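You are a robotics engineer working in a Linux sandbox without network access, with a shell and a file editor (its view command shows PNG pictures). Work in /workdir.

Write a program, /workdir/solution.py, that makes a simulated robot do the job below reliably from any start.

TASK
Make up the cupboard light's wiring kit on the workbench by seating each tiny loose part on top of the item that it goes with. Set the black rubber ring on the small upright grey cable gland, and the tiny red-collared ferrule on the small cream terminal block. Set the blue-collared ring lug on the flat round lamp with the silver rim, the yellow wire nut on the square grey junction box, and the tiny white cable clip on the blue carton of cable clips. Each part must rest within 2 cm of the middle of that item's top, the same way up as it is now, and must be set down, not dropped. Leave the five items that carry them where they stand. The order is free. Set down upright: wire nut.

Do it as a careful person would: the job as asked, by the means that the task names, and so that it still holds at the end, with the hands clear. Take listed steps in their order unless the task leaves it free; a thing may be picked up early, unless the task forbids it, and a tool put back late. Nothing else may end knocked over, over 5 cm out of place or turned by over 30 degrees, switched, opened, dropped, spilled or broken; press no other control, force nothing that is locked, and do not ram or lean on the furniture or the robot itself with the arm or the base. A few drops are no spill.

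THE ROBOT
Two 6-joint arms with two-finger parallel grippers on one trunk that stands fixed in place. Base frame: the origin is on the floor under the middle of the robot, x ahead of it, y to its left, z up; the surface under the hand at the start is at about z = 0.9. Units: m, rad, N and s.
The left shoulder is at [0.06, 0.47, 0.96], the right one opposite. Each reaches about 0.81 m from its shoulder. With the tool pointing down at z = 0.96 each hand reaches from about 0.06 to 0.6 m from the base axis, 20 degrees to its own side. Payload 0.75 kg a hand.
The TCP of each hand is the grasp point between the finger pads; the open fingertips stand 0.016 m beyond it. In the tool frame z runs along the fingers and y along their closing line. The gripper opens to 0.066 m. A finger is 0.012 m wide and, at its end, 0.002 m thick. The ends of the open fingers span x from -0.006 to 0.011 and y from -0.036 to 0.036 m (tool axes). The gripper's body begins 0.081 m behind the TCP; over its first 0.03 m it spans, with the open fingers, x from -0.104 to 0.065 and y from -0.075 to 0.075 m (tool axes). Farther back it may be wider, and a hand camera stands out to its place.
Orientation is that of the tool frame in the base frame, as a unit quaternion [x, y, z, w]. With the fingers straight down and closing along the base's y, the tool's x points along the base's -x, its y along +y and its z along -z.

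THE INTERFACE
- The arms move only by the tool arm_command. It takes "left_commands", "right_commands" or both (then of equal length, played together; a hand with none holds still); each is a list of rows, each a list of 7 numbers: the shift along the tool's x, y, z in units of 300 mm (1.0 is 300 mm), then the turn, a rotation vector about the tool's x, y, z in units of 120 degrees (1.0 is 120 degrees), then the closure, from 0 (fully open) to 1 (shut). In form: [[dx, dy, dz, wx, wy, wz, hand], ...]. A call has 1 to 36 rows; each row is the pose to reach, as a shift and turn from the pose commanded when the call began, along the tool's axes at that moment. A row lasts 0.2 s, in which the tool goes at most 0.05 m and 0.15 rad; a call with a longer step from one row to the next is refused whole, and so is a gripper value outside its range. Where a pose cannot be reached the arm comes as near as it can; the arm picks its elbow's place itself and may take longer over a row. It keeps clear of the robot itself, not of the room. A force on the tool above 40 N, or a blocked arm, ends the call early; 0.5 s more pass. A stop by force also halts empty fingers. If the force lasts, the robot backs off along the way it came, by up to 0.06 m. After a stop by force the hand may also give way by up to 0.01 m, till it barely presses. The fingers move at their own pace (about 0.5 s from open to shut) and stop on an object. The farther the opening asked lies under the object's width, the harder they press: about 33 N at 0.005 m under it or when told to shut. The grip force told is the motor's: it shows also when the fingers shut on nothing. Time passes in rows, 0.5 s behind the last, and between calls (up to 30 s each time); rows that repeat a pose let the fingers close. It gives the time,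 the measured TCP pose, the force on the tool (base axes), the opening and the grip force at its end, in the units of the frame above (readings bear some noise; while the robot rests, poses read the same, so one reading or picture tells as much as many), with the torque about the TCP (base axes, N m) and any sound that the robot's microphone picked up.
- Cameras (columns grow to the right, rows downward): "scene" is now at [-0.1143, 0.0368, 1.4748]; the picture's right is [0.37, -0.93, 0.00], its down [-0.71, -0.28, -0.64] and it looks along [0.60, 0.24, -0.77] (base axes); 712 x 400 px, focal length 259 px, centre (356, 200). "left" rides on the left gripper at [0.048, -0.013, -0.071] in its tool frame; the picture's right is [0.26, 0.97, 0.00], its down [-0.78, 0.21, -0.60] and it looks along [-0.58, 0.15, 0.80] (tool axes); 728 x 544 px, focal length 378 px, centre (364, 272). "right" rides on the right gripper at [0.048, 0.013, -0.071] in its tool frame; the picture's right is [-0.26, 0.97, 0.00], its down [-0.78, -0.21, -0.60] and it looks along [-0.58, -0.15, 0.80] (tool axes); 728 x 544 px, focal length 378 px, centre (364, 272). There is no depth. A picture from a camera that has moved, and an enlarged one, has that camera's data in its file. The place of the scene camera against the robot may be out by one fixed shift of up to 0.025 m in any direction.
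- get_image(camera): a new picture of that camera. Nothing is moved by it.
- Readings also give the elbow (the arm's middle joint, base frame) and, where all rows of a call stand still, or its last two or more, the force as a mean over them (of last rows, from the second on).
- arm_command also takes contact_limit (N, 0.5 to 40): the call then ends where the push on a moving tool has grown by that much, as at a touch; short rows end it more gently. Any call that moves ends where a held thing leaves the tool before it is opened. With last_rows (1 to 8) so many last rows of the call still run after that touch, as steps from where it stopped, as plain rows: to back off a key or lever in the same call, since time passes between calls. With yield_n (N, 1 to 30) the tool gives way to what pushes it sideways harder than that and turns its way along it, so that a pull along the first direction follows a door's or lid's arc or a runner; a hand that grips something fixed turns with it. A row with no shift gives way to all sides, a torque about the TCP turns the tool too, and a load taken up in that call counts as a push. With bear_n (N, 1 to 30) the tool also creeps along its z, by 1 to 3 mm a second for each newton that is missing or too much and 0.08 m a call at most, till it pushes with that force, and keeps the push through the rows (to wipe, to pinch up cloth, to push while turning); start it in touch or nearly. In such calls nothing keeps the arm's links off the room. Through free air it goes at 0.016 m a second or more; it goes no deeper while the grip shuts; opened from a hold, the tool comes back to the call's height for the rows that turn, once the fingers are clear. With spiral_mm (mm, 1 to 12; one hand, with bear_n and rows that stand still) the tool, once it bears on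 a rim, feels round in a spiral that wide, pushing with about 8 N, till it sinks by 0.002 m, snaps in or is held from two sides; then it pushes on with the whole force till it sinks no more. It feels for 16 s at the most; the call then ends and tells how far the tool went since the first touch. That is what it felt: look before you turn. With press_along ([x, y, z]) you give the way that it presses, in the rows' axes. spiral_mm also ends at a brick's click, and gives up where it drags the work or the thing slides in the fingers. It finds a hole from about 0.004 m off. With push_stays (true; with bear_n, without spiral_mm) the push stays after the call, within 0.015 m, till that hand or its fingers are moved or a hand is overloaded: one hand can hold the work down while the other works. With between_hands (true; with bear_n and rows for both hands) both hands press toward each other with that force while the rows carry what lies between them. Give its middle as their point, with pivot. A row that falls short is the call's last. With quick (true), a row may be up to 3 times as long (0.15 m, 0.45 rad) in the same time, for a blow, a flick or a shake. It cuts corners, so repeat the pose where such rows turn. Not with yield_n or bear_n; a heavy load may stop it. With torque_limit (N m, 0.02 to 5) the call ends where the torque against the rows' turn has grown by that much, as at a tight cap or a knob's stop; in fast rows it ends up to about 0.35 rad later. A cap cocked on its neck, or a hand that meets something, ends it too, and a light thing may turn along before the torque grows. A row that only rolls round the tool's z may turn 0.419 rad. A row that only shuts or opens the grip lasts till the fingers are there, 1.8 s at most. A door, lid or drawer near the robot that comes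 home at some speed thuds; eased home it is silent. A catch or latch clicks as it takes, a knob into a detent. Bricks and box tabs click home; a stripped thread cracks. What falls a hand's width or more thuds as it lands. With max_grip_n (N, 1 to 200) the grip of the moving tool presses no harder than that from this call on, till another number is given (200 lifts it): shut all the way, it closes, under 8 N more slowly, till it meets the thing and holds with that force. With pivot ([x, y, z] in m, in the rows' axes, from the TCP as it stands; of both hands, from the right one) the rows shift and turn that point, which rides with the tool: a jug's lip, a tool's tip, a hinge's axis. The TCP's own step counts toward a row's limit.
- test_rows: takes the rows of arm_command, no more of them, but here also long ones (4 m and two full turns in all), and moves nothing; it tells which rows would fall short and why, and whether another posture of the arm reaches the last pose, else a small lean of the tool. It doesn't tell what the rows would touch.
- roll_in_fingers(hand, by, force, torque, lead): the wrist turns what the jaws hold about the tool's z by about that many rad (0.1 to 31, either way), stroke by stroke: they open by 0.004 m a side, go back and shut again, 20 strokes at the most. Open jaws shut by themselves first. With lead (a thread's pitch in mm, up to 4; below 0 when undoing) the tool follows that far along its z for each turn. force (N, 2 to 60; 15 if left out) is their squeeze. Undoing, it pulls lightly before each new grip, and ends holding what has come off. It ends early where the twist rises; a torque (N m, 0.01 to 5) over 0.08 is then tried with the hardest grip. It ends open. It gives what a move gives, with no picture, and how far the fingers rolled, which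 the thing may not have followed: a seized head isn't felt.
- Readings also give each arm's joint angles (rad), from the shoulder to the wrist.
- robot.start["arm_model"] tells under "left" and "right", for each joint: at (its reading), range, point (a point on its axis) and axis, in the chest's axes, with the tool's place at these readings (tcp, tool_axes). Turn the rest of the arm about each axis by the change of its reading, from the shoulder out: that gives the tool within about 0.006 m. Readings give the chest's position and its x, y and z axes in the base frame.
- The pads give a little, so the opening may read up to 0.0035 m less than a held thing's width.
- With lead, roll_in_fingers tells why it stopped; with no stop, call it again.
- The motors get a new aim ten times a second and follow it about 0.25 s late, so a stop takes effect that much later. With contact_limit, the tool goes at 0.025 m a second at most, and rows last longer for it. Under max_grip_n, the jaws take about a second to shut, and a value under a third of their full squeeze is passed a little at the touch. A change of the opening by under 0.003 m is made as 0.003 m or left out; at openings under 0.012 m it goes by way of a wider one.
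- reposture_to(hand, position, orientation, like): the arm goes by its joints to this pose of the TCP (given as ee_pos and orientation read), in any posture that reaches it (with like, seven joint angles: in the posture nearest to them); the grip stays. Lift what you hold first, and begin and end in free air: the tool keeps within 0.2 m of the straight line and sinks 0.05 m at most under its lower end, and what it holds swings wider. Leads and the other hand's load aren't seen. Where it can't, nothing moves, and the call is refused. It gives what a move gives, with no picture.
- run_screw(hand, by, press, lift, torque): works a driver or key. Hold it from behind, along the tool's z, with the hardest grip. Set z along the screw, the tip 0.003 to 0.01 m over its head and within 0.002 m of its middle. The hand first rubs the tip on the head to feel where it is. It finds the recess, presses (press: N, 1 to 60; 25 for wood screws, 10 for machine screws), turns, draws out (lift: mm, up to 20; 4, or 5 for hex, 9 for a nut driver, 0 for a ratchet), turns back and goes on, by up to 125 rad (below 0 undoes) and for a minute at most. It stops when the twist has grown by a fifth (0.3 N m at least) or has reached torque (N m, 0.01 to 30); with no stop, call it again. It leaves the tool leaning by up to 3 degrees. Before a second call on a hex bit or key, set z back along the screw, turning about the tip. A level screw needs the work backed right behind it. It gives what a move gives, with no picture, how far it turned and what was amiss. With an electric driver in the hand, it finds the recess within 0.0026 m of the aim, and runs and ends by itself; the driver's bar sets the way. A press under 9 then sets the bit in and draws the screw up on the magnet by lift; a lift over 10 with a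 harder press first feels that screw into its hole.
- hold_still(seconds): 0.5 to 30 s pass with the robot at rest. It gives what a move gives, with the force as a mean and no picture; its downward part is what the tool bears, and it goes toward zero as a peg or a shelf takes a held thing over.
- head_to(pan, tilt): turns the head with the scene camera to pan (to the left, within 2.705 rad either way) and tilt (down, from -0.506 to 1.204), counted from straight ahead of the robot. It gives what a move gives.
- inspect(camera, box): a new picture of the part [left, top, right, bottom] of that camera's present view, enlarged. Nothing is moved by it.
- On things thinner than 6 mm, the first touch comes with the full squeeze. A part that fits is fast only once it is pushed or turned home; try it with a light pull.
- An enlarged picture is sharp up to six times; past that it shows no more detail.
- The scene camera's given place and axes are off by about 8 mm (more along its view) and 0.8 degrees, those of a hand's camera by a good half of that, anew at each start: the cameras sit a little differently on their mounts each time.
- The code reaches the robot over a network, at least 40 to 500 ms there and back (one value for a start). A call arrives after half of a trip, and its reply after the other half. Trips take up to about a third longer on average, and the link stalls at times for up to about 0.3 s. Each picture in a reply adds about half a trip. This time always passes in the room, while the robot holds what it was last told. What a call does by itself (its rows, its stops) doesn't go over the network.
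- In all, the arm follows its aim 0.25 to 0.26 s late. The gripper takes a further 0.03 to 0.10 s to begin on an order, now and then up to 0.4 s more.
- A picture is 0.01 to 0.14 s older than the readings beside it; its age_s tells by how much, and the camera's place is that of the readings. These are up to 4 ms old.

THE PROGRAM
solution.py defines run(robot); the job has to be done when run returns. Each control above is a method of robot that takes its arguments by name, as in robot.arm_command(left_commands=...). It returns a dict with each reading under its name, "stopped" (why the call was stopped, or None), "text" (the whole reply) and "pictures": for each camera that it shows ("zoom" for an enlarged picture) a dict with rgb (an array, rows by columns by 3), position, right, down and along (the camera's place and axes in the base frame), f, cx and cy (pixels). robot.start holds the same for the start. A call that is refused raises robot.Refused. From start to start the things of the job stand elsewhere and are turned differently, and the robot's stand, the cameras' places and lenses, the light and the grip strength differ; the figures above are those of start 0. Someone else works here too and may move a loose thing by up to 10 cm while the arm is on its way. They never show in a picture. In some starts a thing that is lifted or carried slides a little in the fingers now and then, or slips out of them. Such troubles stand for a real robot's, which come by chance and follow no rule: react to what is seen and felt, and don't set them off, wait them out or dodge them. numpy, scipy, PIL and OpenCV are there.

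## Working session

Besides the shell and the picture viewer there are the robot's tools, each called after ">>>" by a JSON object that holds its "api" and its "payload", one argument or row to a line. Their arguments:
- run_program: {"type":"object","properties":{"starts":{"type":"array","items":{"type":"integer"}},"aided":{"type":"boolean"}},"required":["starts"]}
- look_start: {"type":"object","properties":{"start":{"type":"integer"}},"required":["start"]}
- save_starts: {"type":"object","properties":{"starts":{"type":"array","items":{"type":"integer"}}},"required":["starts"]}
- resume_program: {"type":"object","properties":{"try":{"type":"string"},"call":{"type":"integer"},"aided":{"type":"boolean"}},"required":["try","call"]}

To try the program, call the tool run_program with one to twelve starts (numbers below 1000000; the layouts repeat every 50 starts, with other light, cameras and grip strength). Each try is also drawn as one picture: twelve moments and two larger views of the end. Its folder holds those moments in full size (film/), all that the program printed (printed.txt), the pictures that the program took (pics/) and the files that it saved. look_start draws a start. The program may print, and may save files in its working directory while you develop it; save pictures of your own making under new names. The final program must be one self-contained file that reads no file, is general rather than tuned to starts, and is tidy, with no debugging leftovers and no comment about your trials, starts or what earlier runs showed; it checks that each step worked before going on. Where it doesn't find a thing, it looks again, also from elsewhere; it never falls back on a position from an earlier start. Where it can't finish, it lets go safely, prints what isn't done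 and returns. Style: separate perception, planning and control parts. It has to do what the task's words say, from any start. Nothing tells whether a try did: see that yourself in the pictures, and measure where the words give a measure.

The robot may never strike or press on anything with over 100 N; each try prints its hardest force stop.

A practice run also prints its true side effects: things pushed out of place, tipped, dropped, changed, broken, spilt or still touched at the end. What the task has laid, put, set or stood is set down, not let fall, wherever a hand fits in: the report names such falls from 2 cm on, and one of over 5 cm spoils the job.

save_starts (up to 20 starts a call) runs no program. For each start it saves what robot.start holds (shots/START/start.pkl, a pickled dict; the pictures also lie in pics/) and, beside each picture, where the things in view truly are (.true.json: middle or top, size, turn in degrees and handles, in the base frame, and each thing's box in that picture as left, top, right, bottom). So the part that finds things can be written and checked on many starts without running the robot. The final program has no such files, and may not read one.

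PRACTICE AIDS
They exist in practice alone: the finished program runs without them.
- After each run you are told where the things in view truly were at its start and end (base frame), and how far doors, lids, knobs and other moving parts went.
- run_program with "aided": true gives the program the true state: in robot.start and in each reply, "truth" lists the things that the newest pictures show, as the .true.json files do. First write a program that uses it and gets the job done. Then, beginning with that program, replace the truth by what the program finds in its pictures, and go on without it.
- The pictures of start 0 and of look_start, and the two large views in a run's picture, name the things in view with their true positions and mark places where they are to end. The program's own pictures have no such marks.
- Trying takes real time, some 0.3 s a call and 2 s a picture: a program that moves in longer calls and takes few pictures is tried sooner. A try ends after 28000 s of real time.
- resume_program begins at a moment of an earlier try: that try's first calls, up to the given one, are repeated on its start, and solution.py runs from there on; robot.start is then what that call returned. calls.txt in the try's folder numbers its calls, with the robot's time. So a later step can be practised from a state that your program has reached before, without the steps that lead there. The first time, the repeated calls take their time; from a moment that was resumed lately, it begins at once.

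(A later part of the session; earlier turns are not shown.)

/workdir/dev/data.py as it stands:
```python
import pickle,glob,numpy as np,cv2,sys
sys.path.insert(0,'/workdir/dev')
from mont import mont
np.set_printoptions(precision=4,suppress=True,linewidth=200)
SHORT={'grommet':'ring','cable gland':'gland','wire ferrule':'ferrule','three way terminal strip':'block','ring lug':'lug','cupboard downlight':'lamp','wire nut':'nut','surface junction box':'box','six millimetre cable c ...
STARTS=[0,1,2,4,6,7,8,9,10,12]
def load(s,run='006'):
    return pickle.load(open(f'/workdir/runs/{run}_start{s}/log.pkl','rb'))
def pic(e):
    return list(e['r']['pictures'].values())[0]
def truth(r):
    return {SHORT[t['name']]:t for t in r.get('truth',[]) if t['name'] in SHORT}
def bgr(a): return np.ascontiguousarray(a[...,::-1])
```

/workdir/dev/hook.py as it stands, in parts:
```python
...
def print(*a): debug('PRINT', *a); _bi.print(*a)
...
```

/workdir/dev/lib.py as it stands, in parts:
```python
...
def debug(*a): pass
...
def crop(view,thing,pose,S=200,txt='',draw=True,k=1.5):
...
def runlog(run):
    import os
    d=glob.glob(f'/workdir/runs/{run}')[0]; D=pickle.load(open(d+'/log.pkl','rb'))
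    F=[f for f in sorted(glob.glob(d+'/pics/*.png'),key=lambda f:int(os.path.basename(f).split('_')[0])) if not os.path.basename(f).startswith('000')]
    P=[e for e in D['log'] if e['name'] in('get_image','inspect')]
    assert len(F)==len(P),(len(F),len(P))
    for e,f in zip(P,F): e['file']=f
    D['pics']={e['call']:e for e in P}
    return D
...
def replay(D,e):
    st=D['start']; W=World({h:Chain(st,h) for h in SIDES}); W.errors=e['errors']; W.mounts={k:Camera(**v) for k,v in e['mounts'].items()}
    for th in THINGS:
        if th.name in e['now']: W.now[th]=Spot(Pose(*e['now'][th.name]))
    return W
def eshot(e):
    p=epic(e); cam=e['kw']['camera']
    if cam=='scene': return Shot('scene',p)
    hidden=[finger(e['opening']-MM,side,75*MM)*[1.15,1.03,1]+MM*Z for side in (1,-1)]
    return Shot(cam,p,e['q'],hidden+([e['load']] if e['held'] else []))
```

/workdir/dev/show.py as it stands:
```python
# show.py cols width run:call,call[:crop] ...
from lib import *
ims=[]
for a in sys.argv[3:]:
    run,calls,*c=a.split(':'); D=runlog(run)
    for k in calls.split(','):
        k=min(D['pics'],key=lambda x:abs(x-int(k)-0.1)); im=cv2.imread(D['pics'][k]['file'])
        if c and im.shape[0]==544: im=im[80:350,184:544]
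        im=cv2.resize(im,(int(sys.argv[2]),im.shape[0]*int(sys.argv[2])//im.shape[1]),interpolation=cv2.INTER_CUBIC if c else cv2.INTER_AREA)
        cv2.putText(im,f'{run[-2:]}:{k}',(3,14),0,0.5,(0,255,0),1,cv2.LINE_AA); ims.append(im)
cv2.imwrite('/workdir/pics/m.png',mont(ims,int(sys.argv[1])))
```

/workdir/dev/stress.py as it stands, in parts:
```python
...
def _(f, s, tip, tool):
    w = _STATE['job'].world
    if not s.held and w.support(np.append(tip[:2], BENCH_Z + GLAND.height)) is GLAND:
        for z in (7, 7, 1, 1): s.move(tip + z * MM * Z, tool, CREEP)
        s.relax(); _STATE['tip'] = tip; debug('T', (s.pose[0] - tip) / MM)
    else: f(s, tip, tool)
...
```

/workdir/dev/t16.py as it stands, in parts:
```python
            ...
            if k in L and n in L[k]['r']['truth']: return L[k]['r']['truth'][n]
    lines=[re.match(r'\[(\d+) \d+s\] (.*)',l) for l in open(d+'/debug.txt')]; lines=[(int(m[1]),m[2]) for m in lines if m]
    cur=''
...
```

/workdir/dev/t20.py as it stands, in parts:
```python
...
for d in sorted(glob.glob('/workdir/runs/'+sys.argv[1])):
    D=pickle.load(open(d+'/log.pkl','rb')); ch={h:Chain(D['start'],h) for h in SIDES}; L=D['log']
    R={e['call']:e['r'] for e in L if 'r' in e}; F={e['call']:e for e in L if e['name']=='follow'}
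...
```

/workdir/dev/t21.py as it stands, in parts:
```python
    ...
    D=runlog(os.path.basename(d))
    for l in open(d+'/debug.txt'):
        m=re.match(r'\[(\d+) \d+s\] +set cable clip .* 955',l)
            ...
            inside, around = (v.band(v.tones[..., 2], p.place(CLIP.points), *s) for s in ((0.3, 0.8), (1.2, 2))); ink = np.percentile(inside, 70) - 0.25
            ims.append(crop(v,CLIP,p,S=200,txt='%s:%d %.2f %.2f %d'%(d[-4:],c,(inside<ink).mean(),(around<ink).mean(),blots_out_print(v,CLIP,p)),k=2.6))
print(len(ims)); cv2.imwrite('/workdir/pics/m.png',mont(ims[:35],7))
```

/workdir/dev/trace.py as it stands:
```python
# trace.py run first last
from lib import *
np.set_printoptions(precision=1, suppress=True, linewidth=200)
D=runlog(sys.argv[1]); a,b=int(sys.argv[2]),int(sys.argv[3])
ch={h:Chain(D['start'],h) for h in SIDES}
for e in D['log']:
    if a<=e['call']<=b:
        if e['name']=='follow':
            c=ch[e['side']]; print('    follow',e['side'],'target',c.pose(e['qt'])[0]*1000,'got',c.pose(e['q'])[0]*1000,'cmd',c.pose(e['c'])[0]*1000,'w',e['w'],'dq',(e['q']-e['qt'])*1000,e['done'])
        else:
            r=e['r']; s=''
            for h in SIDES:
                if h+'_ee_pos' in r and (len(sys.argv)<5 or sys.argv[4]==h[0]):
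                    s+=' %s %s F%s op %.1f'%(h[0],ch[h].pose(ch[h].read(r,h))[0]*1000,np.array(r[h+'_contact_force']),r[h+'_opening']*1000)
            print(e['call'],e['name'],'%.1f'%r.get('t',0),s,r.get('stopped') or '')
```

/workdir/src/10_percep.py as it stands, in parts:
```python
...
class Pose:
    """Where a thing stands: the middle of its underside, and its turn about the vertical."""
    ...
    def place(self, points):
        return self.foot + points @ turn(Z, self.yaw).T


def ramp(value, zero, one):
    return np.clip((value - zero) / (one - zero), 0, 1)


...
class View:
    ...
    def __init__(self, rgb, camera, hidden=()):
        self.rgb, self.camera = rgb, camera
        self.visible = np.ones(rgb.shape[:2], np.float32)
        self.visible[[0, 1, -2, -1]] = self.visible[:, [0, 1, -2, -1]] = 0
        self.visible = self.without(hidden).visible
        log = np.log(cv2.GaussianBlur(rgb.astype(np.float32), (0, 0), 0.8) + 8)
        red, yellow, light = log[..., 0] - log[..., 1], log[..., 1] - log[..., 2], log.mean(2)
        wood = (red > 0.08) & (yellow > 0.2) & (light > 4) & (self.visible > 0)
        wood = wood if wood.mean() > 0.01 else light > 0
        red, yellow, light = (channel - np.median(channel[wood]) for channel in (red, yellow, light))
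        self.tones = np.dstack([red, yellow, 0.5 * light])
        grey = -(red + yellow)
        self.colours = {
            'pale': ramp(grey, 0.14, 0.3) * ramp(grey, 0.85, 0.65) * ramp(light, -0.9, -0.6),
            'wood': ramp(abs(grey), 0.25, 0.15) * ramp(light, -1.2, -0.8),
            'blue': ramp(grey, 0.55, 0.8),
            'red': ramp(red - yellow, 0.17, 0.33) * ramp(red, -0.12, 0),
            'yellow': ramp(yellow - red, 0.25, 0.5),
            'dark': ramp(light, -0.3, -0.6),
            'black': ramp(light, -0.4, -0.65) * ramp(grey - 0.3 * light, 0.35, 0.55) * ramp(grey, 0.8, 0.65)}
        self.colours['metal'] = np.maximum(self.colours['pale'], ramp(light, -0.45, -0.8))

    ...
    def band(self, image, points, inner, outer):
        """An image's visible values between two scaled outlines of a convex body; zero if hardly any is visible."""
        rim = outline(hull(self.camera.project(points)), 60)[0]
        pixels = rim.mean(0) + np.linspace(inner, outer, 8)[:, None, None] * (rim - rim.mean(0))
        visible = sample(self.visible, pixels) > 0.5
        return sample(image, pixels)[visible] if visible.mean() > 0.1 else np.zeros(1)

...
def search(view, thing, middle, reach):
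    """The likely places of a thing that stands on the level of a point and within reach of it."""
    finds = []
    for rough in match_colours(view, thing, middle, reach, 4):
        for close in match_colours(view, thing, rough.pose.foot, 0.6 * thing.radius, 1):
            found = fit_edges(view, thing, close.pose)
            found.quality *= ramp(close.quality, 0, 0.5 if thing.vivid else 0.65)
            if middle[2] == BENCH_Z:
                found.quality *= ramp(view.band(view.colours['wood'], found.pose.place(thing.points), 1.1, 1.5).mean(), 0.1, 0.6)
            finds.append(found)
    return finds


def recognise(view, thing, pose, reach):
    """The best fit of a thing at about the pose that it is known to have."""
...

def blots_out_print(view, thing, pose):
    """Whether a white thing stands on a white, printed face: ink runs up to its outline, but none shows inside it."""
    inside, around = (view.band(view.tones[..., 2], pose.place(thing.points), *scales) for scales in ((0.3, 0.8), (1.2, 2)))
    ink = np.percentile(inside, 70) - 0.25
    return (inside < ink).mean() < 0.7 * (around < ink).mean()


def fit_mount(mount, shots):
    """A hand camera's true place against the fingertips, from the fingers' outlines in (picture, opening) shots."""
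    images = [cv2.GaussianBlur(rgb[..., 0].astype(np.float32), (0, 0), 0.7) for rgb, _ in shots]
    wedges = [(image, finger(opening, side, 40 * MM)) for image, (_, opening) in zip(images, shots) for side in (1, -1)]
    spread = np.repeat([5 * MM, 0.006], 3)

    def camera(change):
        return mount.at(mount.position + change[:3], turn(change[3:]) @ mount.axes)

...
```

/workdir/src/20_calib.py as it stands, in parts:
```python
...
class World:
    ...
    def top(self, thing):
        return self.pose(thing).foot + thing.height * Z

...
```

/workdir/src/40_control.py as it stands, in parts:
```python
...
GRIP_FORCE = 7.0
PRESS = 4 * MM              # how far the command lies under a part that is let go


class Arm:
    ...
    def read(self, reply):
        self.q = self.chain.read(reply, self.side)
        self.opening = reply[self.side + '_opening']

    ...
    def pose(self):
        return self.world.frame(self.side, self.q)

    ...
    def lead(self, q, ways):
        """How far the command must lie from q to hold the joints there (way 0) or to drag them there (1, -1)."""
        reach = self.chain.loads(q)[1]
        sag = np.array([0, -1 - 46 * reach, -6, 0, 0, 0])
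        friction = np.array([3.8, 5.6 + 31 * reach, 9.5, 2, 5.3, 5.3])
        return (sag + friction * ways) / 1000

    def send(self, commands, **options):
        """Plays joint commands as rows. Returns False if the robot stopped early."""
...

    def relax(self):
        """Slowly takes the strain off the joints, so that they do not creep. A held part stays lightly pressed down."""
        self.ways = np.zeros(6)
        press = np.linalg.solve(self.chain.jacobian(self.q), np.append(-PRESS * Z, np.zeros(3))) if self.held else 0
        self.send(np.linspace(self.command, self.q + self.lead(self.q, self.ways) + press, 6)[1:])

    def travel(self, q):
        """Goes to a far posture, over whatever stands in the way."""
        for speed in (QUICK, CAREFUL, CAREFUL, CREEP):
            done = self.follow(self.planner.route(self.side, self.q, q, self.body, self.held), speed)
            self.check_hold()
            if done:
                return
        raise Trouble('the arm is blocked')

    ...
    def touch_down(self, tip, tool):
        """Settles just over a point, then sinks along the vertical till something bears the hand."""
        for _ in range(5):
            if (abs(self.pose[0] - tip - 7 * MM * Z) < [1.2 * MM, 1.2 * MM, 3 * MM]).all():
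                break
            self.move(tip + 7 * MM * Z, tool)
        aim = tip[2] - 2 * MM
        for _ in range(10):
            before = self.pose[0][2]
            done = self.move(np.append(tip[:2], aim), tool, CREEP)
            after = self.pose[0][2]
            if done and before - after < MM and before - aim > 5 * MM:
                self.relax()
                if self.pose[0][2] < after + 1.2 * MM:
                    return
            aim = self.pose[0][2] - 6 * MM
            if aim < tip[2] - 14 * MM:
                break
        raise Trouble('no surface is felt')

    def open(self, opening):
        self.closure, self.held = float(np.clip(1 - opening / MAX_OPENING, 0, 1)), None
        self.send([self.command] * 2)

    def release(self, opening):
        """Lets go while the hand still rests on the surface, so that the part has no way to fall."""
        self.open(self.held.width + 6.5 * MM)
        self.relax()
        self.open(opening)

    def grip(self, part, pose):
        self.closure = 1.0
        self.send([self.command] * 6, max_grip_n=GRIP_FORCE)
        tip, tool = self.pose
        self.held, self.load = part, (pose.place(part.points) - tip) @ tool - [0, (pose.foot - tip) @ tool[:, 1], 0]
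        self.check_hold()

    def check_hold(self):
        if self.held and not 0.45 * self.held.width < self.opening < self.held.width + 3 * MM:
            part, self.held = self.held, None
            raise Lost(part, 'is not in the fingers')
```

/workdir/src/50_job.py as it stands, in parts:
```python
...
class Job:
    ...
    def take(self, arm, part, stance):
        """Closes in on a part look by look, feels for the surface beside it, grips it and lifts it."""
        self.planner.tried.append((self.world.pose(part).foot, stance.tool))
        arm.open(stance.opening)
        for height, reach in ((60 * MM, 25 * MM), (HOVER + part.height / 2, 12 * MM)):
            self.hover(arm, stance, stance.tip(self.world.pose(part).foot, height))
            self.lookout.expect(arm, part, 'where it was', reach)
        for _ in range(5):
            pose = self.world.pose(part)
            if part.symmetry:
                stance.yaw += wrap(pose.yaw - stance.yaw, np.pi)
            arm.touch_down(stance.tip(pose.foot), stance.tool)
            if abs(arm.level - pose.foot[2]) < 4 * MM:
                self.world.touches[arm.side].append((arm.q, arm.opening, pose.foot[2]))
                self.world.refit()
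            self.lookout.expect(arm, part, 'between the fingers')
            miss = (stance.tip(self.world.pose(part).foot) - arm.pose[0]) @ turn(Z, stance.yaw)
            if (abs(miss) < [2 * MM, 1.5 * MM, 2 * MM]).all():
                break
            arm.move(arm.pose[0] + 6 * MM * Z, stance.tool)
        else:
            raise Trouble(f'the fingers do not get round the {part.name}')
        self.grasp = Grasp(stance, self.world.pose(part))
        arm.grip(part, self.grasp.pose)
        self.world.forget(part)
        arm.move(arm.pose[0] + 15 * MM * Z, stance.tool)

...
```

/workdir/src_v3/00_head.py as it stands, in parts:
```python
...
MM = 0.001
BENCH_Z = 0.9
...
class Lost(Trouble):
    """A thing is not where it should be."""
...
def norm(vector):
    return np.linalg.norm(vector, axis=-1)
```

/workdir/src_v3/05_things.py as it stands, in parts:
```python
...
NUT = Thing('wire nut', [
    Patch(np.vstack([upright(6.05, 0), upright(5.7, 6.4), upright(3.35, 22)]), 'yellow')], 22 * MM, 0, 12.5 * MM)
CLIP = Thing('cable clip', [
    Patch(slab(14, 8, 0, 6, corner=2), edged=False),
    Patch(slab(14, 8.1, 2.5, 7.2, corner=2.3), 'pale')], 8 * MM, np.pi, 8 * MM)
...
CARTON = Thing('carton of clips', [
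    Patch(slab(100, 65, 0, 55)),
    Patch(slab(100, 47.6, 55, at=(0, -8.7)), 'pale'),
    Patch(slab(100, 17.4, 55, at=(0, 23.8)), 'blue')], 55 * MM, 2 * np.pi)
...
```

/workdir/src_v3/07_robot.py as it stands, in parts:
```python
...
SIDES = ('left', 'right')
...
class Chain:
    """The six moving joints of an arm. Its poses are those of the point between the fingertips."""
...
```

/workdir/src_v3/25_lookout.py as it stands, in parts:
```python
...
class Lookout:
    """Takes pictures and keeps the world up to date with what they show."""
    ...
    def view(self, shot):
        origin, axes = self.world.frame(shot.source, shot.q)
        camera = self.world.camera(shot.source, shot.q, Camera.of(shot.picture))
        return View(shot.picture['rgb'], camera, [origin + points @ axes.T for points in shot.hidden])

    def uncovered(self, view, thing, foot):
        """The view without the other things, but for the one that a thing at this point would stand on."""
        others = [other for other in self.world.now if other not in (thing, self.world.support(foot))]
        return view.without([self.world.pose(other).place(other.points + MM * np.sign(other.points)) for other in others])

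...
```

View /workdir/pics/m.png

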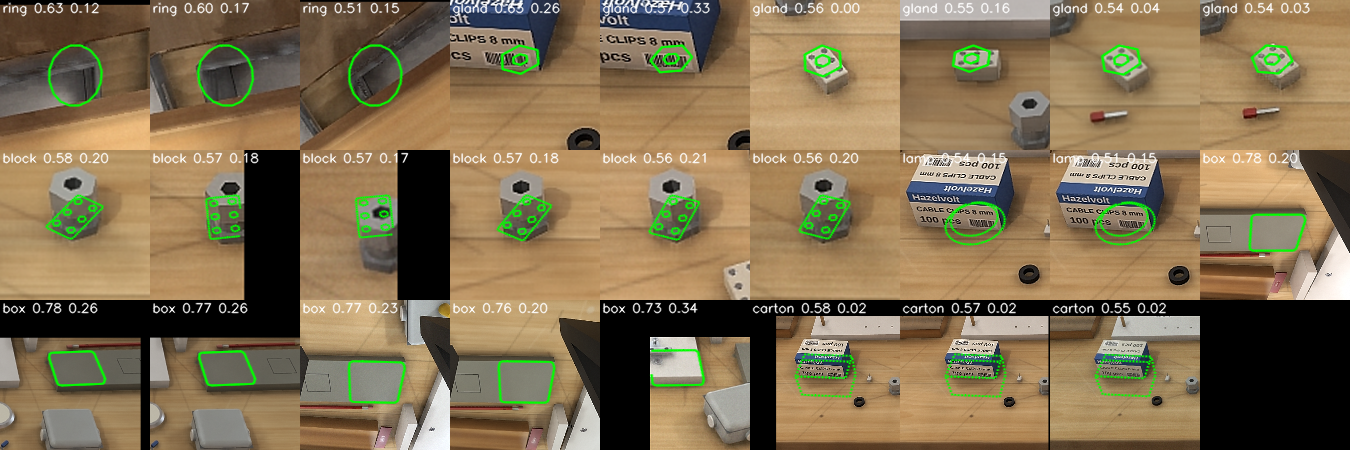

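```bash
cd /workdir/dev; export OMP_NUM_THREADS=1 OPENBLAS_NUM_THREADS=1; cat > t23.py <<'E'
from lib import *
import re,os
np.set_printoptions(precision=2,suppress=True,linewidth=200)
rng=np.random.default_rng(0); P=[]; N=[]
def stats(v,p):
    out=[]
    for si,sa,k in (((0.3,0.8),(1.2,2),0.6),((0.3,0.8),(1.2,2),0.7),((0.2,0.7),(1.2,2),0.6),((0.2,0.7),(1.2,2),0.7),((0.2,0.7),(1.2,2),0.8)):
        inside,around=(v.band(v.tones[...,2],p.place(CLIP.points),*s) for s in (si,sa))
        dark,paper=np.percentile(around,[1,70]); ink=paper+k*(dark-paper)
        out.append((inside<ink).mean()/max((around<ink).mean(),1e-3))
    return out
for d in sorted(glob.glob('/workdir/runs/01[0136]_*')):
    D=runlog(os.path.basename(d))
    for l in open(d+'/debug.txt'):
        m=re.match(r'\[(\d+) \d+s\] +set (cable )?clip .* 955',l)
        if m:
            c=min(k for k in D['pics'] if k>int(m[1])); e=D['pics'][c]; W=replay(D,e); v=Lookout(None,W).view(eshot(e)); p=W.pose(CLIP)
            if p is None: continue
            P+=[stats(v,Pose(p.foot+np.append(rng.normal(0,0.6*MM,2),0)*(i>0),p.yaw)) for i in range(10)]
            c=max(k for k in D['pics'] if k<int(m[1])-3); e=D['pics'][c]; W=replay(D,e); v=Lookout(None,W).view(eshot(e))
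            N+=[stats(v,Pose(W.top(CARTON)+np.append(rng.normal(0,2*MM,2),0),rng.uniform(0,3.14))) for i in range(20)]
P,N=np.array(P),np.array(N); print(len(P),len(N))
print('with clip\n',np.percentile(P,[50,90,97,100],axis=0)); print('without\n',np.percentile(N,[0,3,10,25,50],axis=0))
E
python t23.py
```

```text
180 360
with clip
 [[0.   0.   0.   0.   0.  ]
 [0.16 0.15 0.04 0.   0.  ]
 [0.26 0.3  0.1  0.07 0.  ]
 [0.67 0.6  0.17 0.2  0.19]]
without
 [[0.   0.   0.   0.   0.  ]
 [0.47 0.54 0.37 0.4  0.33]
 [1.   1.11 0.97 1.1  1.  ]
 [1.4  1.58 1.5  1.72 1.76]
 [2.12 2.5  2.26 2.73 2.76]]
```

```bash
cd /workdir; python - <<'E'
p='src/10_percep.py'; s=open(p).read()
a=s.index('def blots_out_print'); b=s.index('def fit_mount')
s=s[:a]+'''def blots_out_print(view, thing, pose):
    """Whether a white thing stands on a white, printed face: ink runs up to its outline, but none shows inside it."""
    body = pose.place(thing.points)
    inside, around = view.band(view.tones[..., 2], body, 0.2, 0.7), view.band(view.tones[..., 2], body, 1.2, 2)
    ink = np.percentile(around, [1, 70]) @ [0.7, 0.3]
    return (inside < ink).mean() < 0.5 * (around < ink).mean()


'''+s[b:]
s=s.replace('''            if middle[2] == BENCH_Z:
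                found.quality *= ramp(view.band(view.colours['wood'], found.pose.place(thing.points), 1.1, 1.5).mean(), 0.1, 0.6)
''','''            if middle[2] == BENCH_Z:
                body = found.pose.place(thing.points)
                found.quality *= ramp(view.band(view.colours['wood'], body, 1.1, 1.5).mean(), 0.1, 0.6)
                if thing.width:
                    found.quality *= ramp(view.band(view.colours[thing.colour], body, 1.2, 1.6).mean(), 0.2, 0.08)
''')
s=s.replace('''    """The likely places of a thing that stands on the level of a point and within reach of it."""''','''    """The likely places of a thing that stands on the level of a point and within reach of it.

    On the bench it must have wood round it, and a part must not be the end of something larger of its colour.
    """''')
open(p,'w').write(s)
E
cd dev; export OMP_NUM_THREADS=1 OPENBLAS_NUM_THREADS=1; python t20.py '016_*'; cat > t24.py <<'E'
# when carriers are shifted in a put: from the hover to the rise
from lib import *
import re,os,collections
np.set_printoptions(precision=1,suppress=True,linewidth=200)
PAIRS=dict(ferrule='block',ring='gland',lug='lamp',nut='box',clip='carton'); S=collections.defaultdict(list)
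for d in sorted(glob.glob('/workdir/runs/'+sys.argv[1])):
    D=pickle.load(open(d+'/log.pkl','rb')); R={e['call']:e for e in D['log'] if 'r' in e}
    def T(c,n):
        for k in range(c,0,-1):
            if n in R[k]['r']['truth']: return np.array(R[k]['r']['truth'][n]['centre'])*1000
    for l in open(d+'/debug.txt'):
        m=re.match(r'\[(\d+) \d+s\] (.*)',l)
        if not m: continue
        c,l=int(m[1]),m[2]
        if l.startswith(('PART','AWAY','RELAY')): cur=l; part=re.sub(r' \d.*','',l).split()[-1]
        if l.startswith('VARIANT') and cur.startswith('PART'):
            n=PAIRS[part]; a=max(k for k in R if k<c and R[k]['name']=='get_image'); e=min(k for k in R if k>c and R[k]['name']=='get_image')
            ks=[a,c-1,*range(c,e)]; S[(part,l[8:],len(ks))].append([norm(T(k2,n)-T(k1,n)) for k1,k2 in zip(ks,ks[1:])]+[norm(T(e,n)-T(a,n))])
for k,v in sorted(S.items()): print(k,len(v),'mean',np.mean(v,0),'max',np.max(v,0))
E
python t24.py '01[56]_*'; cd ..; awk '{c=substr($1,2)+0; if(c>=790&&c<=815) print}' runs/016_start3004/debug.txt | cut -c1-110;  cd dev; python trace.py 016_start3004 797 803 l | cut -c1-180
```

```text
press 196
    rise by relax [-0.4 -0.1  0.   0.2  0.4  0.5  0.8  1.2]
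    rise till open [-0.4 -0.1  0.1  0.3  0.6  0.7  0.9  1.4]
    side [0.  0.2 0.6 1.  1.5 1.9 2.3 3.1]
    F pressed [ 1.1  8.  14.7 18.1 19.6 21.1 22.  26.8]
    F released [-5.6 -2.3  1.8  4.3  6.6  8.6  9.6 10.8]
elbow of the high ones [0.9 1.  1.  1.  1.  1.  1.  1.  1.  1.  1.  1.1 1.1 1.1 1.1 1.1 1.1 1.1 1.1 1.1 1.1 1.2 1.2 1.2 1.3 1.4 1.4 1.4 1.5 1.6 1.7 1.7 1.7 1.8 1.8 1.8 1.8 1.9 1.9 1.9 1.9 2.  2.  2.2 2.5]
('clip', 'press', 7) 8 mean [0.2 0.7 0.2 0.  0.1 0.1 0.8] max [1.  1.4 1.  0.  1.  1.  2.2]
('ferrule', 'plain', 5) 29 mean [1.6 0.5 0.6 0.1 1.9] max [4.2 1.4 4.9 2.  5.7]
('ferrule', 'press', 7) 21 mean [1.2 0.8 1.4 0.4 1.1 0.  3. ] max [2.8 1.4 4.1 1.4 5.4 1.  8.5]
('ferrule', 'three', 7) 4 mean [1.3 0.2 0.  0.  0.  0.  1.5] max [3.6 1.  0.  0.  0.  0.  3.6]
('ferrule', 'three', 8) 3 mean [1.1 1.  0.3 0.3 0.  0.  0.  0.8] max [2.2 1.  1.  1.  0.  0.  0.  1.4]
('ferrule', 'three', 9) 4 mean [1.1 0.  0.  0.  0.  0.  0.  0.  1.1] max [1.4 0.  0.  0.  0.  0.  0.  0.  1.4]
('ferrule', 'three', 10) 5 mean [1.9 0.4 0.  0.  0.3 0.  0.  0.  0.  1.6] max [4.5 1.  0.  0.  1.4 0.  0.  0.  0.  3.6]
('ferrule', 'three', 11) 5 mean [1.6 0.8 0.3 0.3 0.2 0.2 0.  0.  0.  0.  2. ] max [3.6 1.  1.4 1.4 1.  1.  0.  0.  0.  0.  2.8]
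('ferrule', 'three', 12) 1 mean [1.4 0.  1.  1.  0.  0.  0.  0.  0.  0.  0.  1.4] max [1.4 0.  1.  1.  0.  0.  0.  0.  0.  0.  0.  1.4]
('ferrule', 'three', 13) 1 mean [1. 0. 0. 0. 0. 0. 0. 0. 0. 0. 0. 0. 1.] max [1. 0. 0. 0. 0. 0. 0. 0. 0. 0. 0. 0. 1.]
('ferrule', 'two', 6) 23 mean [1.4 0.3 0.2 0.1 0.  1.4] max [3.2 1.  1.  1.  0.  3.2]
('lug', 'press', 7) 20 mean [1.3 1.  0.7 0.2 0.7 0.  2.7] max [3.6 1.4 2.2 1.  5.1 0.  6. ]
('nut', 'press', 7) 18 mean [0.6 1.  1.1 0.2 0.  0.  1.8] max [2.2 2.  4.  1.4 0.  0.  3.6]
('ring', 'press', 7) 16 mean [1.7 1.  1.4 0.6 1.7 1.3 3.3] max [2.8 2.2 3.  1.4 5.4 7.1 6.3]
[800 1441s] T [ 1.1 -1.   0.7]
[802 1446s]     truth: ferrule 0.463 0.078 0.905 91 34
[802 1446s] G 5.50
[803 1448s]     truth: ferrule 0.465 0.078 0.918 91 33
[804 1456s]     truth: ferrule 0.411 0.056 0.955 165 33
[807 1459s]     truth: ferrule 0.401 0.058 0.935 166 33
[808 1461s]     truth: ferrule 0.4 0.058 0.918 166 33
[809 1462s]     truth: ferrule 0.4 0.056 0.923 165 33
[810 1464s]     truth: ferrule 0.402 0.058 0.922 166 33
[811 1466s]     truth: ferrule 0.403 0.058 0.917 165 30
[813 1469s] PT [ 2.5  0.1 -0. ]
[813 1469s]     set ferrule [408.4  56.3 914. ]
[813 1469s] VARIANT press
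[814 1470s]     truth: ferrule 0.403 0.056 0.917 165 60
797 arm_command 1436.5  l [462.3  81.9 906.1] F[ 2.2 -0.1  4.7] op 25.1 
    follow left target [462.9  82.9 907.5] got [462.3  81.9 906.1] cmd [461.5  80.8 908.6] w [ 1.  1.  1.  1. -1.  1.] dq [ 0.5  4.3 -2.6  4.4  1.  -2. ] True
798 arm_command 1438.1  l [463.2  82.3 901. ] F[ 13.1 -11.3  15.7] op 24.5 
    follow left target [462.9  82.9 898.5] got [463.2  82.3 901. ] cmd [462.1  81.4 899.4] w [ 1.  1.  1. -1. -1. -1.] dq [  1.1   3.6 -15.1  -1.8  13.4  -3.1] True
799 arm_command 1439.7  l [463.8  81.2 900.8] F[ 18.2 -15.    2.5] op 25.1 
    follow left target [462.9  82.9 895. ] got [463.8  81.2 900.8] cmd [463.3  79.3 921.3] w [ 1. -1.  1.  1. -1.  1.] dq [  1.4  -2.2 -15.4  -0.8   9.6   8.3] True
800 arm_command 1441.3  l [464.   82.  901.1] F[-11.2   9.5  -4.8] op 25.1 
801 get_image 0.0  
802 arm_command 1446.2  l [464.5  80.5 905.6] F[-4.9  4.8 -0.4] op 5.5 
803 arm_command 1447.9  l [465.9  80.8 918.3] F[-12.7  10.7  -1.2] op 5.5 
    follow left target [464.5  80.4 920.7] got [465.9  80.8 918.3] cmd [466.6  79.2 927.5] w [ 0.  1. -1. -1.  1.  1.] dq [-0.4  5.3 -2.  -4.4 -2.8  1.2] True
```

```bash
cd /workdir/dev; export OMP_NUM_THREADS=1 OPENBLAS_NUM_THREADS=1; cat > t25.py <<'E'
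# rise between the touch, the relax, the picture and the grip
from lib import *
import re,os,collections
np.set_printoptions(precision=1,suppress=True,linewidth=200)
rows=[]
for d in sorted(glob.glob('/workdir/runs/'+sys.argv[1])):
    D=pickle.load(open(d+'/log.pkl','rb')); ch={h:Chain(D['start'],h) for h in SIDES}; L=D['log']
    R={e['call']:e for e in L if 'r' in e}; F={e['call']:e for e in L if e['name']=='follow'}; mount={}
    for l in open(d+'/debug.txt'):
        m=re.match(r'\[(\d+) \d+s\] G (.*)',l)
        if m:
            c=int(m[1]); k=max(x for x in F if x<=c); f=F[k]; h=f['side']; Q=lambda k: ch[h].read(R[k]['r'],h); P=lambda k: ch[h].pose(Q(k))[0]*1000
            if c-k!=3 or R[c-1]['name']!='get_image': continue
            tip,tool=ch[h].pose(Q(k+1)); cam=np.array(R[c-1]['r']['pictures'][h]['position']); rel=(cam-tip)@tool*1000
            rows.append([os.path.basename(d)+h[0],c,float(m[2]),P(k+1)-P(k),rel,tool,P(c)-P(k+1),(Q(c)-Q(k+1))*1000,f['w'],f['q'][2],R[k+1]['r'][h+'_contact_force'][2]])
med={n:np.median([r[4] for r in rows if r[0]==n],0) for n in {r[0] for r in rows}}
for r in rows: r[4]=r[5]@(r[4]-med[r[0]]); del r[5]
print(len(rows),'rise in grip',np.percentile([r[5][2] for r in rows],[0,5,50,75,90,95,99,100]),'side',np.percentile([norm(r[5][:2]) for r in rows],[50,75,90,95,99,100]))
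for r in sorted(rows,key=lambda r:-r[5][2])[:14]: print(r[0][-6:],r[1],'G',r[2],'relax',r[3],'pic',r[4],'grip',r[5],'dq',r[6],'w',r[7][1:3],'%.1f'%r[8],r[9])
print('shoulder way at the touch',collections.Counter(r[7][1] for r in rows))
E
python t25.py '01[0-6]_*'
```

```text
493 rise in grip [-1.3 -0.1  0.3  0.6  1.   1.2  2.3  6.1] side [0.5 0.9 1.2 1.4 1.9 3.2]
t2001r 996 G 6.2 relax [-0.2 -0.2  0.5] pic [ 0.   0.2 -0.3] grip [ 0.3 -0.8  6.1] dq [  0.1 -10.6  -0.8  -4.    4.7  -3.3] w [1. 1.] 0.6 7.3
t3004l 802 G 5.5 relax [0.2 0.7 0.3] pic [-1.   0.5  0.3] grip [ 0.5 -1.5  4.5] dq [ -0.4   0.5 -15.2   4.6  10.9  -1.5] w [-1.  1.] 1.0 -4.8
t2157l 158 G 6.2 relax [ 0.2 -0.2  1. ] pic [1.  1.6 0.6] grip [ 0.4 -0.3  3.1] dq [  0.5   0.1 -10.8  -1.8   8.7  -0.5] w [1. 1.] 0.8 -3.1
t2157r 728 G 0.8 relax [ 0.5 -0.6  0.5] pic [-0.  -0.2  0.1] grip [-0.2  1.   2.6] dq [ 1.  -3.  -1.6 -0.4 -1.6  1.9] w [ 1. -1.] 0.7 -6.8
t2157l 132 G 6.2 relax [-0.5 -0.2  0.7] pic [ 0.6 -0.6  0.1] grip [ 0.1 -0.6  2.5] dq [-0.5  0.4 -9.4  2.9  8.1 -7. ] w [1. 1.] 1.1 -5.3
t2157l 1294 G 6.2 relax [-0.6 -0.   1. ] pic [2.5 0.9 1.1] grip [ 0.  -0.3  2.3] dq [ 0.2 -1.5 -5.1  1.1  5.   1.4] w [1. 1.] 1.1 -1.6
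t1063l 59 G 6.2 relax [0.1 0.1 0.3] pic [ 0.2 -2.2  0.5] grip [0.4 0.2 2. ] dq [-0.  -0.9 -4.8 -1.4  5.7  4.9] w [1. 1.] 1.1 -3.0
t3056l 1290 G 20.0 relax [ 0.1 -0.1  0.7] pic [ 0.8 -0.5  0.1] grip [0.8 0.5 2. ] dq [-1.1 -0.4 -5.9 -1.   4.1 -1.6] w [-1.  1.] 1.1 -6.4
t3004r 1645 G 6.3 relax [-0.2  0.2  0.4] pic [-0.2  0.1 -0. ] grip [-0.1  0.8  1.9] dq [ 2.3  0.  -6.2 -3.7  4.8  2.3] w [-1.  1.] 1.0 -2.7
t3109l 1657 G 6.1 relax [-0.1  0.5  0.7] pic [-0.  -0.2  0.6] grip [ 0.6 -0.9  1.7] dq [ 0.4 -0.8 -2.8  0.9 -1.3  0.2] w [1. 1.] 1.0 -5.7
t2157l 281 G 6.2 relax [-0.4  0.7  0.3] pic [ 1.3  1.5 -0.2] grip [0.1 0.  1.7] dq [-0.4 -0.6 -4.7  0.   5.7 -2.3] w [1. 1.] 1.0 -4.7
t2103l 443 G 6.2 relax [-1.   0.2  0.3] pic [-0.2 -1.2  0.2] grip [ 0.1 -0.5  1.6] dq [ 0.8  0.5 -5.9 -0.9  4.5  3.2] w [1. 1.] 0.9 -2.4
t3109l 1232 G 6.3 relax [-1.1  0.8 -0. ] pic [-0.2 -0.4  0.6] grip [ 1.1 -0.2  1.5] dq [-1.8 -1.1 -1.6  2.2 -1.1 -1.7] w [1. 1.] 1.0 -4.7
t3056l 1200 G 6.0 relax [-0.9  0.7  0.7] pic [-0.8 -0.5 -0.2] grip [ 0.2 -1.1  1.5] dq [ 0.7 -0.9 -2.5  0.9 -1.2  0.7] w [1. 1.] 1.0 -2.8
shoulder way at the touch Counter({np.float64(1.0): 467, np.float64(-1.0): 26})
```

```bash
cd /workdir; show(){ awk -v a=$2 -v b=$3 '{c=substr($1,2)+0; if(c>=a&&c<=b) print}' runs/016_start$1/debug.txt | sed -E 's/^\[([0-9]+) [0-9]+s\] +/\1 /; s/ +/ /g' | cut -c1-130; echo ---; }; show 3056 1300 1390; show 3056 575 600; show 3162 855 868; show 3162 1078 1095; cd dev; export OMP_NUM_THREADS=1; python trace.py 016_start3056 1353 1366 l | cut -c1-170; python show.py 4 360 016_start3056:1360,1368,1380,590:c 016_start3162:867,2189,1092:c 016_start3056:590
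```

```text
1300 E [3.1 1.2 1.2]
1302 AWAY rubber ring 0.34 l-18 q1.7 l-18 q1.5
1314 T [ 2. -0. 0.6]
1320 T [2.3 0.6 0.3]
1329 T [2.3 1.1 0.3]
1335 T [ 2.2 -0.1 -0.2]
1341 T [1.8 0.9 0.4]
1343 PRINT Trouble: the fingers do not get round the rubber ring.
1350 survey unseen ['cable clip'] missing []
1350 PART rubber ring 0.07 l0 q1.8 l0 q1.2
1359 T [ 1.7 0.1 -0.3]
1366 T [ 2.3 -0.7 -0. ]
1373 T [ 2.3 -0.1 0.2]
1379 T [ 2.6 -0.5 0.1]
1386 T [ 1.9 -0.4 -0. ]
1388 PRINT Trouble: the fingers do not get round the rubber ring.
---
576 RELAY wire nut 0.95 l0 q1.8 l0 q1.3
585 T [-0.6 0.1 -0. ]
587 G 12.00
588 truth: nut 0.418 0.294 0.927 -6 1
589 truth: nut 0.31 0.027 0.959 -36 1
590 PRINT Trouble: the spot for the wire nut is not free.
591 truth: nut 0.308 0.027 0.991 -36 1
592 truth: nut 0.309 0.001 0.96 -36 1
594 truth: nut 0.331 0.009 0.959 -36 1
596 truth: nut 0.325 0.017 0.933 -36 1
597 truth: nut 0.326 0.017 0.917 -36 1
598 truth: nut 0.325 0.016 0.911 -36 0
600 PT [-0.4 -0.3 -0.6]
600 set wire nut [314.7 18.7 900. ]
600 VARIANT press
---
855 E [1. 2.6 1.3]
857 AWAY wire nut 0.21 r10 q1.6 r10 q1.0
866 T [1. 1.7 0.2]
867 PRINT Trouble: the wire nut is not between the fingers.
---
1078 truth: ferrule 0.447 0.162 0.923 16 0
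1079 truth: ferrule 0.445 0.162 0.921 16 0
1080 truth: ferrule 0.446 0.161 0.923 15 0
1082 truth: ferrule 0.445 0.161 0.917 15 0
1084 PT [-1.1 1.2 -0.2]
1084 set ferrule [442.9 157.6 914. ]
1084 VARIANT press
1087 truth: ferrule 0.446 0.158 0.917 14 0; block 0.448 0.153 0.907 -169 0
1087 E [0.1 2.5 0.3]
1089 AWAY ferrule 0.64 l-18 q0.9 l-18 q0.9
1092 PRINT Trouble: the ferrule is not where it was.
---
1353 get_image 0.0  
1354 arm_command 2339.5  l [424.  310.3 926.2] F[ 2.8 -0.3  6.6] op 39.0 
    follow left target [423.1 310.6 927. ] got [424.  310.3 926.2] cmd [422.4 308.9 926.6] w [ 1.  1.  1.  1. -1. -1.] dq [ -0.3   4.   -2.5   0.5  -1.  -14. ] True
1355 get_image 0.0  
1356 arm_command 2342.3  l [423.7 311.1 907.6] F[ 3.  -0.6  6.5] op 39.0 
    follow left target [423.2 311.  908.6] got [423.7 311.1 907.6] cmd [422.5 309.3 908.1] w [ 1.  1.  1.  1. -1.  1.] dq [-0.5  1.8  1.1 -0.  -3.7 -3.7] True
1357 arm_command 2344.3  l [424.6 311.1 901. ] F[ 5.9 -1.1 15.2] op 38.2 
    follow left target [423.3 311.1 899.6] got [424.6 311.1 901. ] cmd [422.6 309.4 899.2] w [ 1.  1.  1.  1. -1.  1.] dq [-0.1  0.2 -5.5 -2.2  3.1 -2.2] True
1358 arm_command 2345.8  l [425.6 310.8 900.9] F[-0.5  1.3 18.1] op 40.0 
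    follow left target [423.3 311.2 895. ] got [425.6 310.8 900.9] cmd [422.6 309.5 894.6] w [ 1.  1.  1.  1. -1.  1.] dq [  0.2  -6.8 -11.9  -3.2  10.7  -0.8] True
1359 arm_command 2347.4  l [424.9 311.2 901.3] F[-5.7  1.7 -1.8] op 39.0 
1360 get_image 0.0  
1361 arm_command 2350.7  l [426.8 311.8 908.9] F[-1.5 -0.3 -9. ] op 39.0 
    follow left target [424.9 311.1 907.3] got [426.8 311.8 908.9] cmd [430.6 310.  926.5] w [-1. -1. -1.  1.  1. -1.] dq [ -1.4   3.  -10.3  -4.6   8.5  -1.1] True
1362 arm_command 2352.1  l [424.5 310.9 909.5] F[16.1 -6.   0.4] op 39.0 
    follow left target [423.2 311.  908.6] got [424.5 310.9 909.5] cmd [424.  308.7 922.1] w [ 1. -1.  1.  1. -1.  1.] dq [ 0.6  1.8 -6.1 -3.2  3.5  0.1] True
1363 arm_command 2353.5  l [424.4 310.9 910. ] F[14.1 -4.7  0.3] op 39.0 
    follow left target [423.2 311.  908.6] got [424.4 310.9 910. ] cmd [424.  308.7 922.1] w [ 1. -1.  1.  1. -1.  1.] dq [ 0.4 -0.5 -4.6 -2.6  2.  -1.4] True
1364 arm_command 2355.2  l [424.9 310.8 901.1] F[ 3.2 -0.8 13.8] op 38.2 
    follow left target [423.3 311.2 899.6] got [424.9 310.8 901.1] cmd [422.5 309.5 899.2] w [ 1.  1.  1.  1. -1.  1.] dq [ 1.1  1.5 -7.9 -3.8  4.6 -0.1] True
1365 arm_command 2356.8  l [425.9 310.3 901.1] F[ 5.5 -1.3 20.3] op 39.8 
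    follow left target [423.3 311.3 895.1] got [425.9 310.3 901.1] cmd [422.6 309.6 894.7] w [ 1.  1.  1.  1. -1.  1.] dq [  1.6  -5.  -14.8  -4.3  12.4  -0.4] True
1366 arm_command 2358.4  l [425.5 310.5 901.6] F[-0.9  0.9 -0.7] op 39.3 
```

View /workdir/pics/m.png

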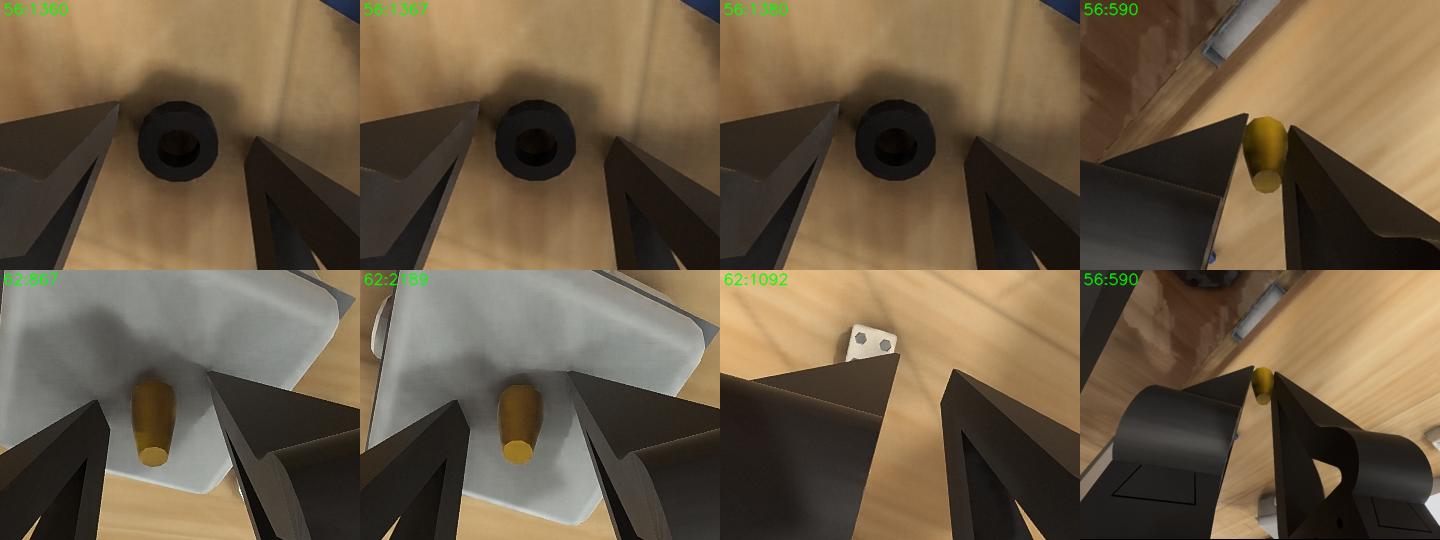

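```bash
cd /workdir/dev; export OMP_NUM_THREADS=1 OPENBLAS_NUM_THREADS=1; python - <<'E'
from lib import *
np.set_printoptions(precision=2,suppress=True,linewidth=200)
D=runlog('016_start3162'); ims=[]
for c in (867,2189):
    e=D['pics'][c]; W=replay(D,e); L=Lookout(None,W); v=L.view(eshot(e)); p=W.pose(NUT); u=L.uncovered(v,NUT,p.foot)
    f=recognise(u,NUT,p,0.012); print(f.quality,f.shown,(f.pose.foot-p.foot)*1000, v.band(v.colours['yellow'],f.pose.place(NUT.face),0.6,0.85).mean(), np.median(v.band(v.tones,f.pose.place(NUT.face),0.3,0.85),0))
    log=np.log(v.rgb.astype(float)+8); print('wood',np.median((log[...,0]-log[...,1])-v.tones[...,0]),np.median((log[...,1]-log[...,2])-v.tones[...,1]))
    ims+=[crop(v,NUT,f.pose,S=300),cv2.resize(bgr(v.rgb),(400,300))]
cv2.imwrite('/workdir/pics/m.png',np.hstack(ims))
import collections
Q=collections.defaultdict(list)
for d in glob.glob('/workdir/runs/016_*'):
    D=runlog(d.split('/')[-1])
    for c,name,(q,sh,foot,yaw) in D['finds']:
        e=D['pics'].get(c)
        if e and e['kw']['camera']!='scene' and not e['held'] and norm(np.array(list(e['r']['pictures'].values())[0]['position'])-foot)<0.14 and sh>0.8: Q[name,bool(foot[2]>0.908)].append(q)
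for k,v in sorted(Q.items()): print(k,len(v),np.percentile(v,[0,1,5,25,50]))
E
```

```text
0.22402936220169067 1.0 [0.88 1.21 0.06] 0.2620147 [ 0.14  0.43 -0.51]
wood 0.1719036102294922 0.34168527741618115
0.19745376706123352 1.0 [ 0.68  1.2  -0.12] 0.24872689 [ 0.14  0.4  -0.46]
wood 0.17076281932229143 0.33847073586013554
('cable clip', False) 85 [0.   0.   0.43 0.77 0.96]
('cable gland', False) 5 [0. 0. 0. 0. 0.]
('ferrule', False) 93 [0.94 0.96 0.96 0.98 1.  ]
('ferrule', True) 81 [0.91 0.92 0.92 0.97 0.99]
('lamp', False) 42 [0.64 0.65 0.7  0.76 0.79]
('ring lug', False) 90 [0.64 0.77 1.   1.   1.  ]
('ring lug', True) 76 [0.79 0.8  0.82 0.88 0.98]
('rubber ring', False) 89 [0.   0.88 1.   1.   1.  ]
('rubber ring', True) 56 [0.99 0.99 1.   1.   1.  ]
('terminal block', False) 5 [0.82 0.83 0.84 0.89 0.91]
('wire nut', False) 96 [0.87 0.89 0.99 1.   1.  ]
('wire nut', True) 59 [0.2  0.21 0.67 1.   1.  ]
```

View /workdir/pics/m.png

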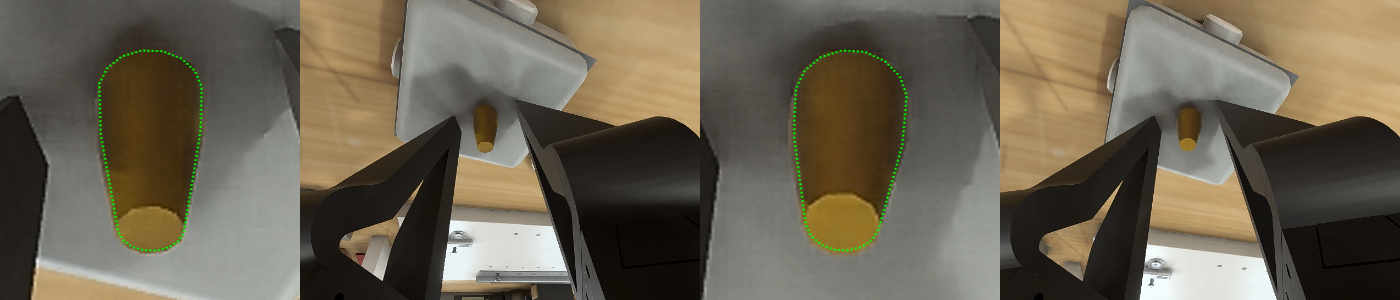

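```bash
cd /workdir; python - <<'E'
p='src/10_percep.py'; s=open(p).read()
s=s.replace("'yellow': ramp(yellow - red, 0.25, 0.5),","'yellow': ramp(yellow - red, 0.15, 0.35),")
open(p,'w').write(s)

p='src/40_control.py'; s=open(p).read()
a=s.index('    def relax(self):'); b=s.index('    def travel(self')
s=s[:a]+'''    def relax(self):
        """Slowly takes the strain off the joints, so that they neither press nor creep."""
        self.ways = np.zeros(6)
        self.send(np.linspace(self.command, self.q + self.lead(self.q, self.ways), 6)[1:])

'''+s[b:]
s=s.replace('''PRESS = 4 * MM              # how far the command lies under a part that is let go
''','')
a=s.index('    def release(self'); b=s.index('    def check_hold')
s=s[:a]+'''    def release(self, opening):
        """Lets go by a small opening first, which neither rolls the part nor drags what it rests on."""
        self.open(self.held.width + 6.5 * MM)
        self.open(opening)

    def grip(self, part, pose):
        """Shuts the fingers on a part, and opens them again unless they come to its width."""
        opening, self.closure = self.opening, 1.0
        self.send([self.command] * 6, max_grip_n=GRIP_FORCE)
        if not self.fits(part):
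            self.open(opening)
            raise Lost(part, 'has not been gripped')
        tip, tool = self.pose
        self.held, self.load = part, (pose.place(part.points) - tip) @ tool - [0, (pose.foot - tip) @ tool[:, 1], 0]

    def fits(self, part):
        return 0.45 * part.width < self.opening < part.width + 3 * MM

    def check_hold(self):
        if self.held and not self.fits(self.held):
            part, self.held = self.held, None
            raise Lost(part, 'has slipped from the fingers')


'''
open(p,'w').write(s)

p='src/50_job.py'; s=open(p).read()
s=s.replace('''        for _ in range(5):
            pose = self.world.pose(part)''','''        for slack in np.linspace(2 * MM, 3.6 * MM, 5):
            pose = self.world.pose(part)''')
s=s.replace("if (abs(miss) < [2 * MM, 1.5 * MM, 2 * MM]).all():","if (abs(miss) < [slack, 0.75 * slack, 2 * MM]).all():")
open(p,'w').write(s)
p='dev/stress.py'; s=open(p).read()
s=s.replace("for z in (7, 7, 1, 1)","for z in (7, 7, 2.5, 2.5)")
open(p,'w').write(s)
E
cd dev; export OMP_NUM_THREADS=1 OPENBLAS_NUM_THREADS=1; python t22.py '01[136]_*' nut,clip,ring,lug,ferrule 2>&1 | sed 's/np.float64//g'; cp ../pics/m.png ../pics/m1.png
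python - <<'E'
from lib import *
ims=[]; Q=[]
for d in glob.glob('/workdir/runs/01[0136]_*'):
    D=runlog(d.split('/')[-1])
    for c,name,(q,sh,foot,yaw) in D['finds']:
        e=D['pics'].get(c)
        if name.endswith('clip') and e and e['kw']['camera']!='scene' and not e['held'] and norm(np.array(list(e['r']['pictures'].values())[0]['position'])-foot)<0.17 and sh>0.6:
            t=e['r']['truth'].get('clip')
            if t and norm(np.array(t['centre'])-foot)<0.025: Q.append((q,d,c,foot,yaw))
Q.sort(key=lambda r:r[0]); print(len(Q),np.percentile([r[0] for r in Q],[0,2,5,10,50]))
for q,d,c,foot,yaw in Q[:7]:
    D=runlog(d.split('/')[-1]); e=D['pics'][c]; W=replay(D,e); v=Lookout(None,W).view(eshot(e)); ims.append(crop(v,CLIP,Pose(foot,yaw),k=2.5,txt='%s:%d %.2f'%(d[-4:],c,q)))
cv2.imwrite('/workdir/pics/m.png',np.hstack(ims))
E
```

```text
nut true 152 cert [0.51 0.82 1.   1.  ] spill [0.   0.   0.01 0.02 0.   0.   0.   0.  ]
   false 0 []
clip true 28 cert [0.95 0.97 1.   1.  ] spill [0.   0.01 0.01 0.02 0.   0.01 0.01 0.01]
   false 26 ['0.86:0.05', '0.85:0.05', '0.84:0.06', '0.84:0.04', '0.84:0.05', '0.83:0.06', '0.81:0.04', '0.81:0.05', '0.81:0.04', '0.80:0.04', '0.78:0.04', '0.77:0.06', '0.77:0.04', '0.77:0.03', '0.77:0.05', '0.76:0.05']
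ring true 55 cert [0.46 0.48 1.   1.  ] spill [0. 0. 0. 0. 0. 0. 0. 0.]
   false 2 ['0.43:0.12', '0.37:0.06']
lug true 49 cert [1. 1. 1. 1.] spill [0. 0. 0. 0. 0. 0. 0. 0.]
   false 0 []
ferrule true 50 cert [0.36 0.74 1.   1.  ] spill [0.01 0.02 0.03 0.03 0.   0.   0.   0.  ]
   false 0 []
169 [0.7795 0.8884 0.9161 0.9463 0.9782]
```

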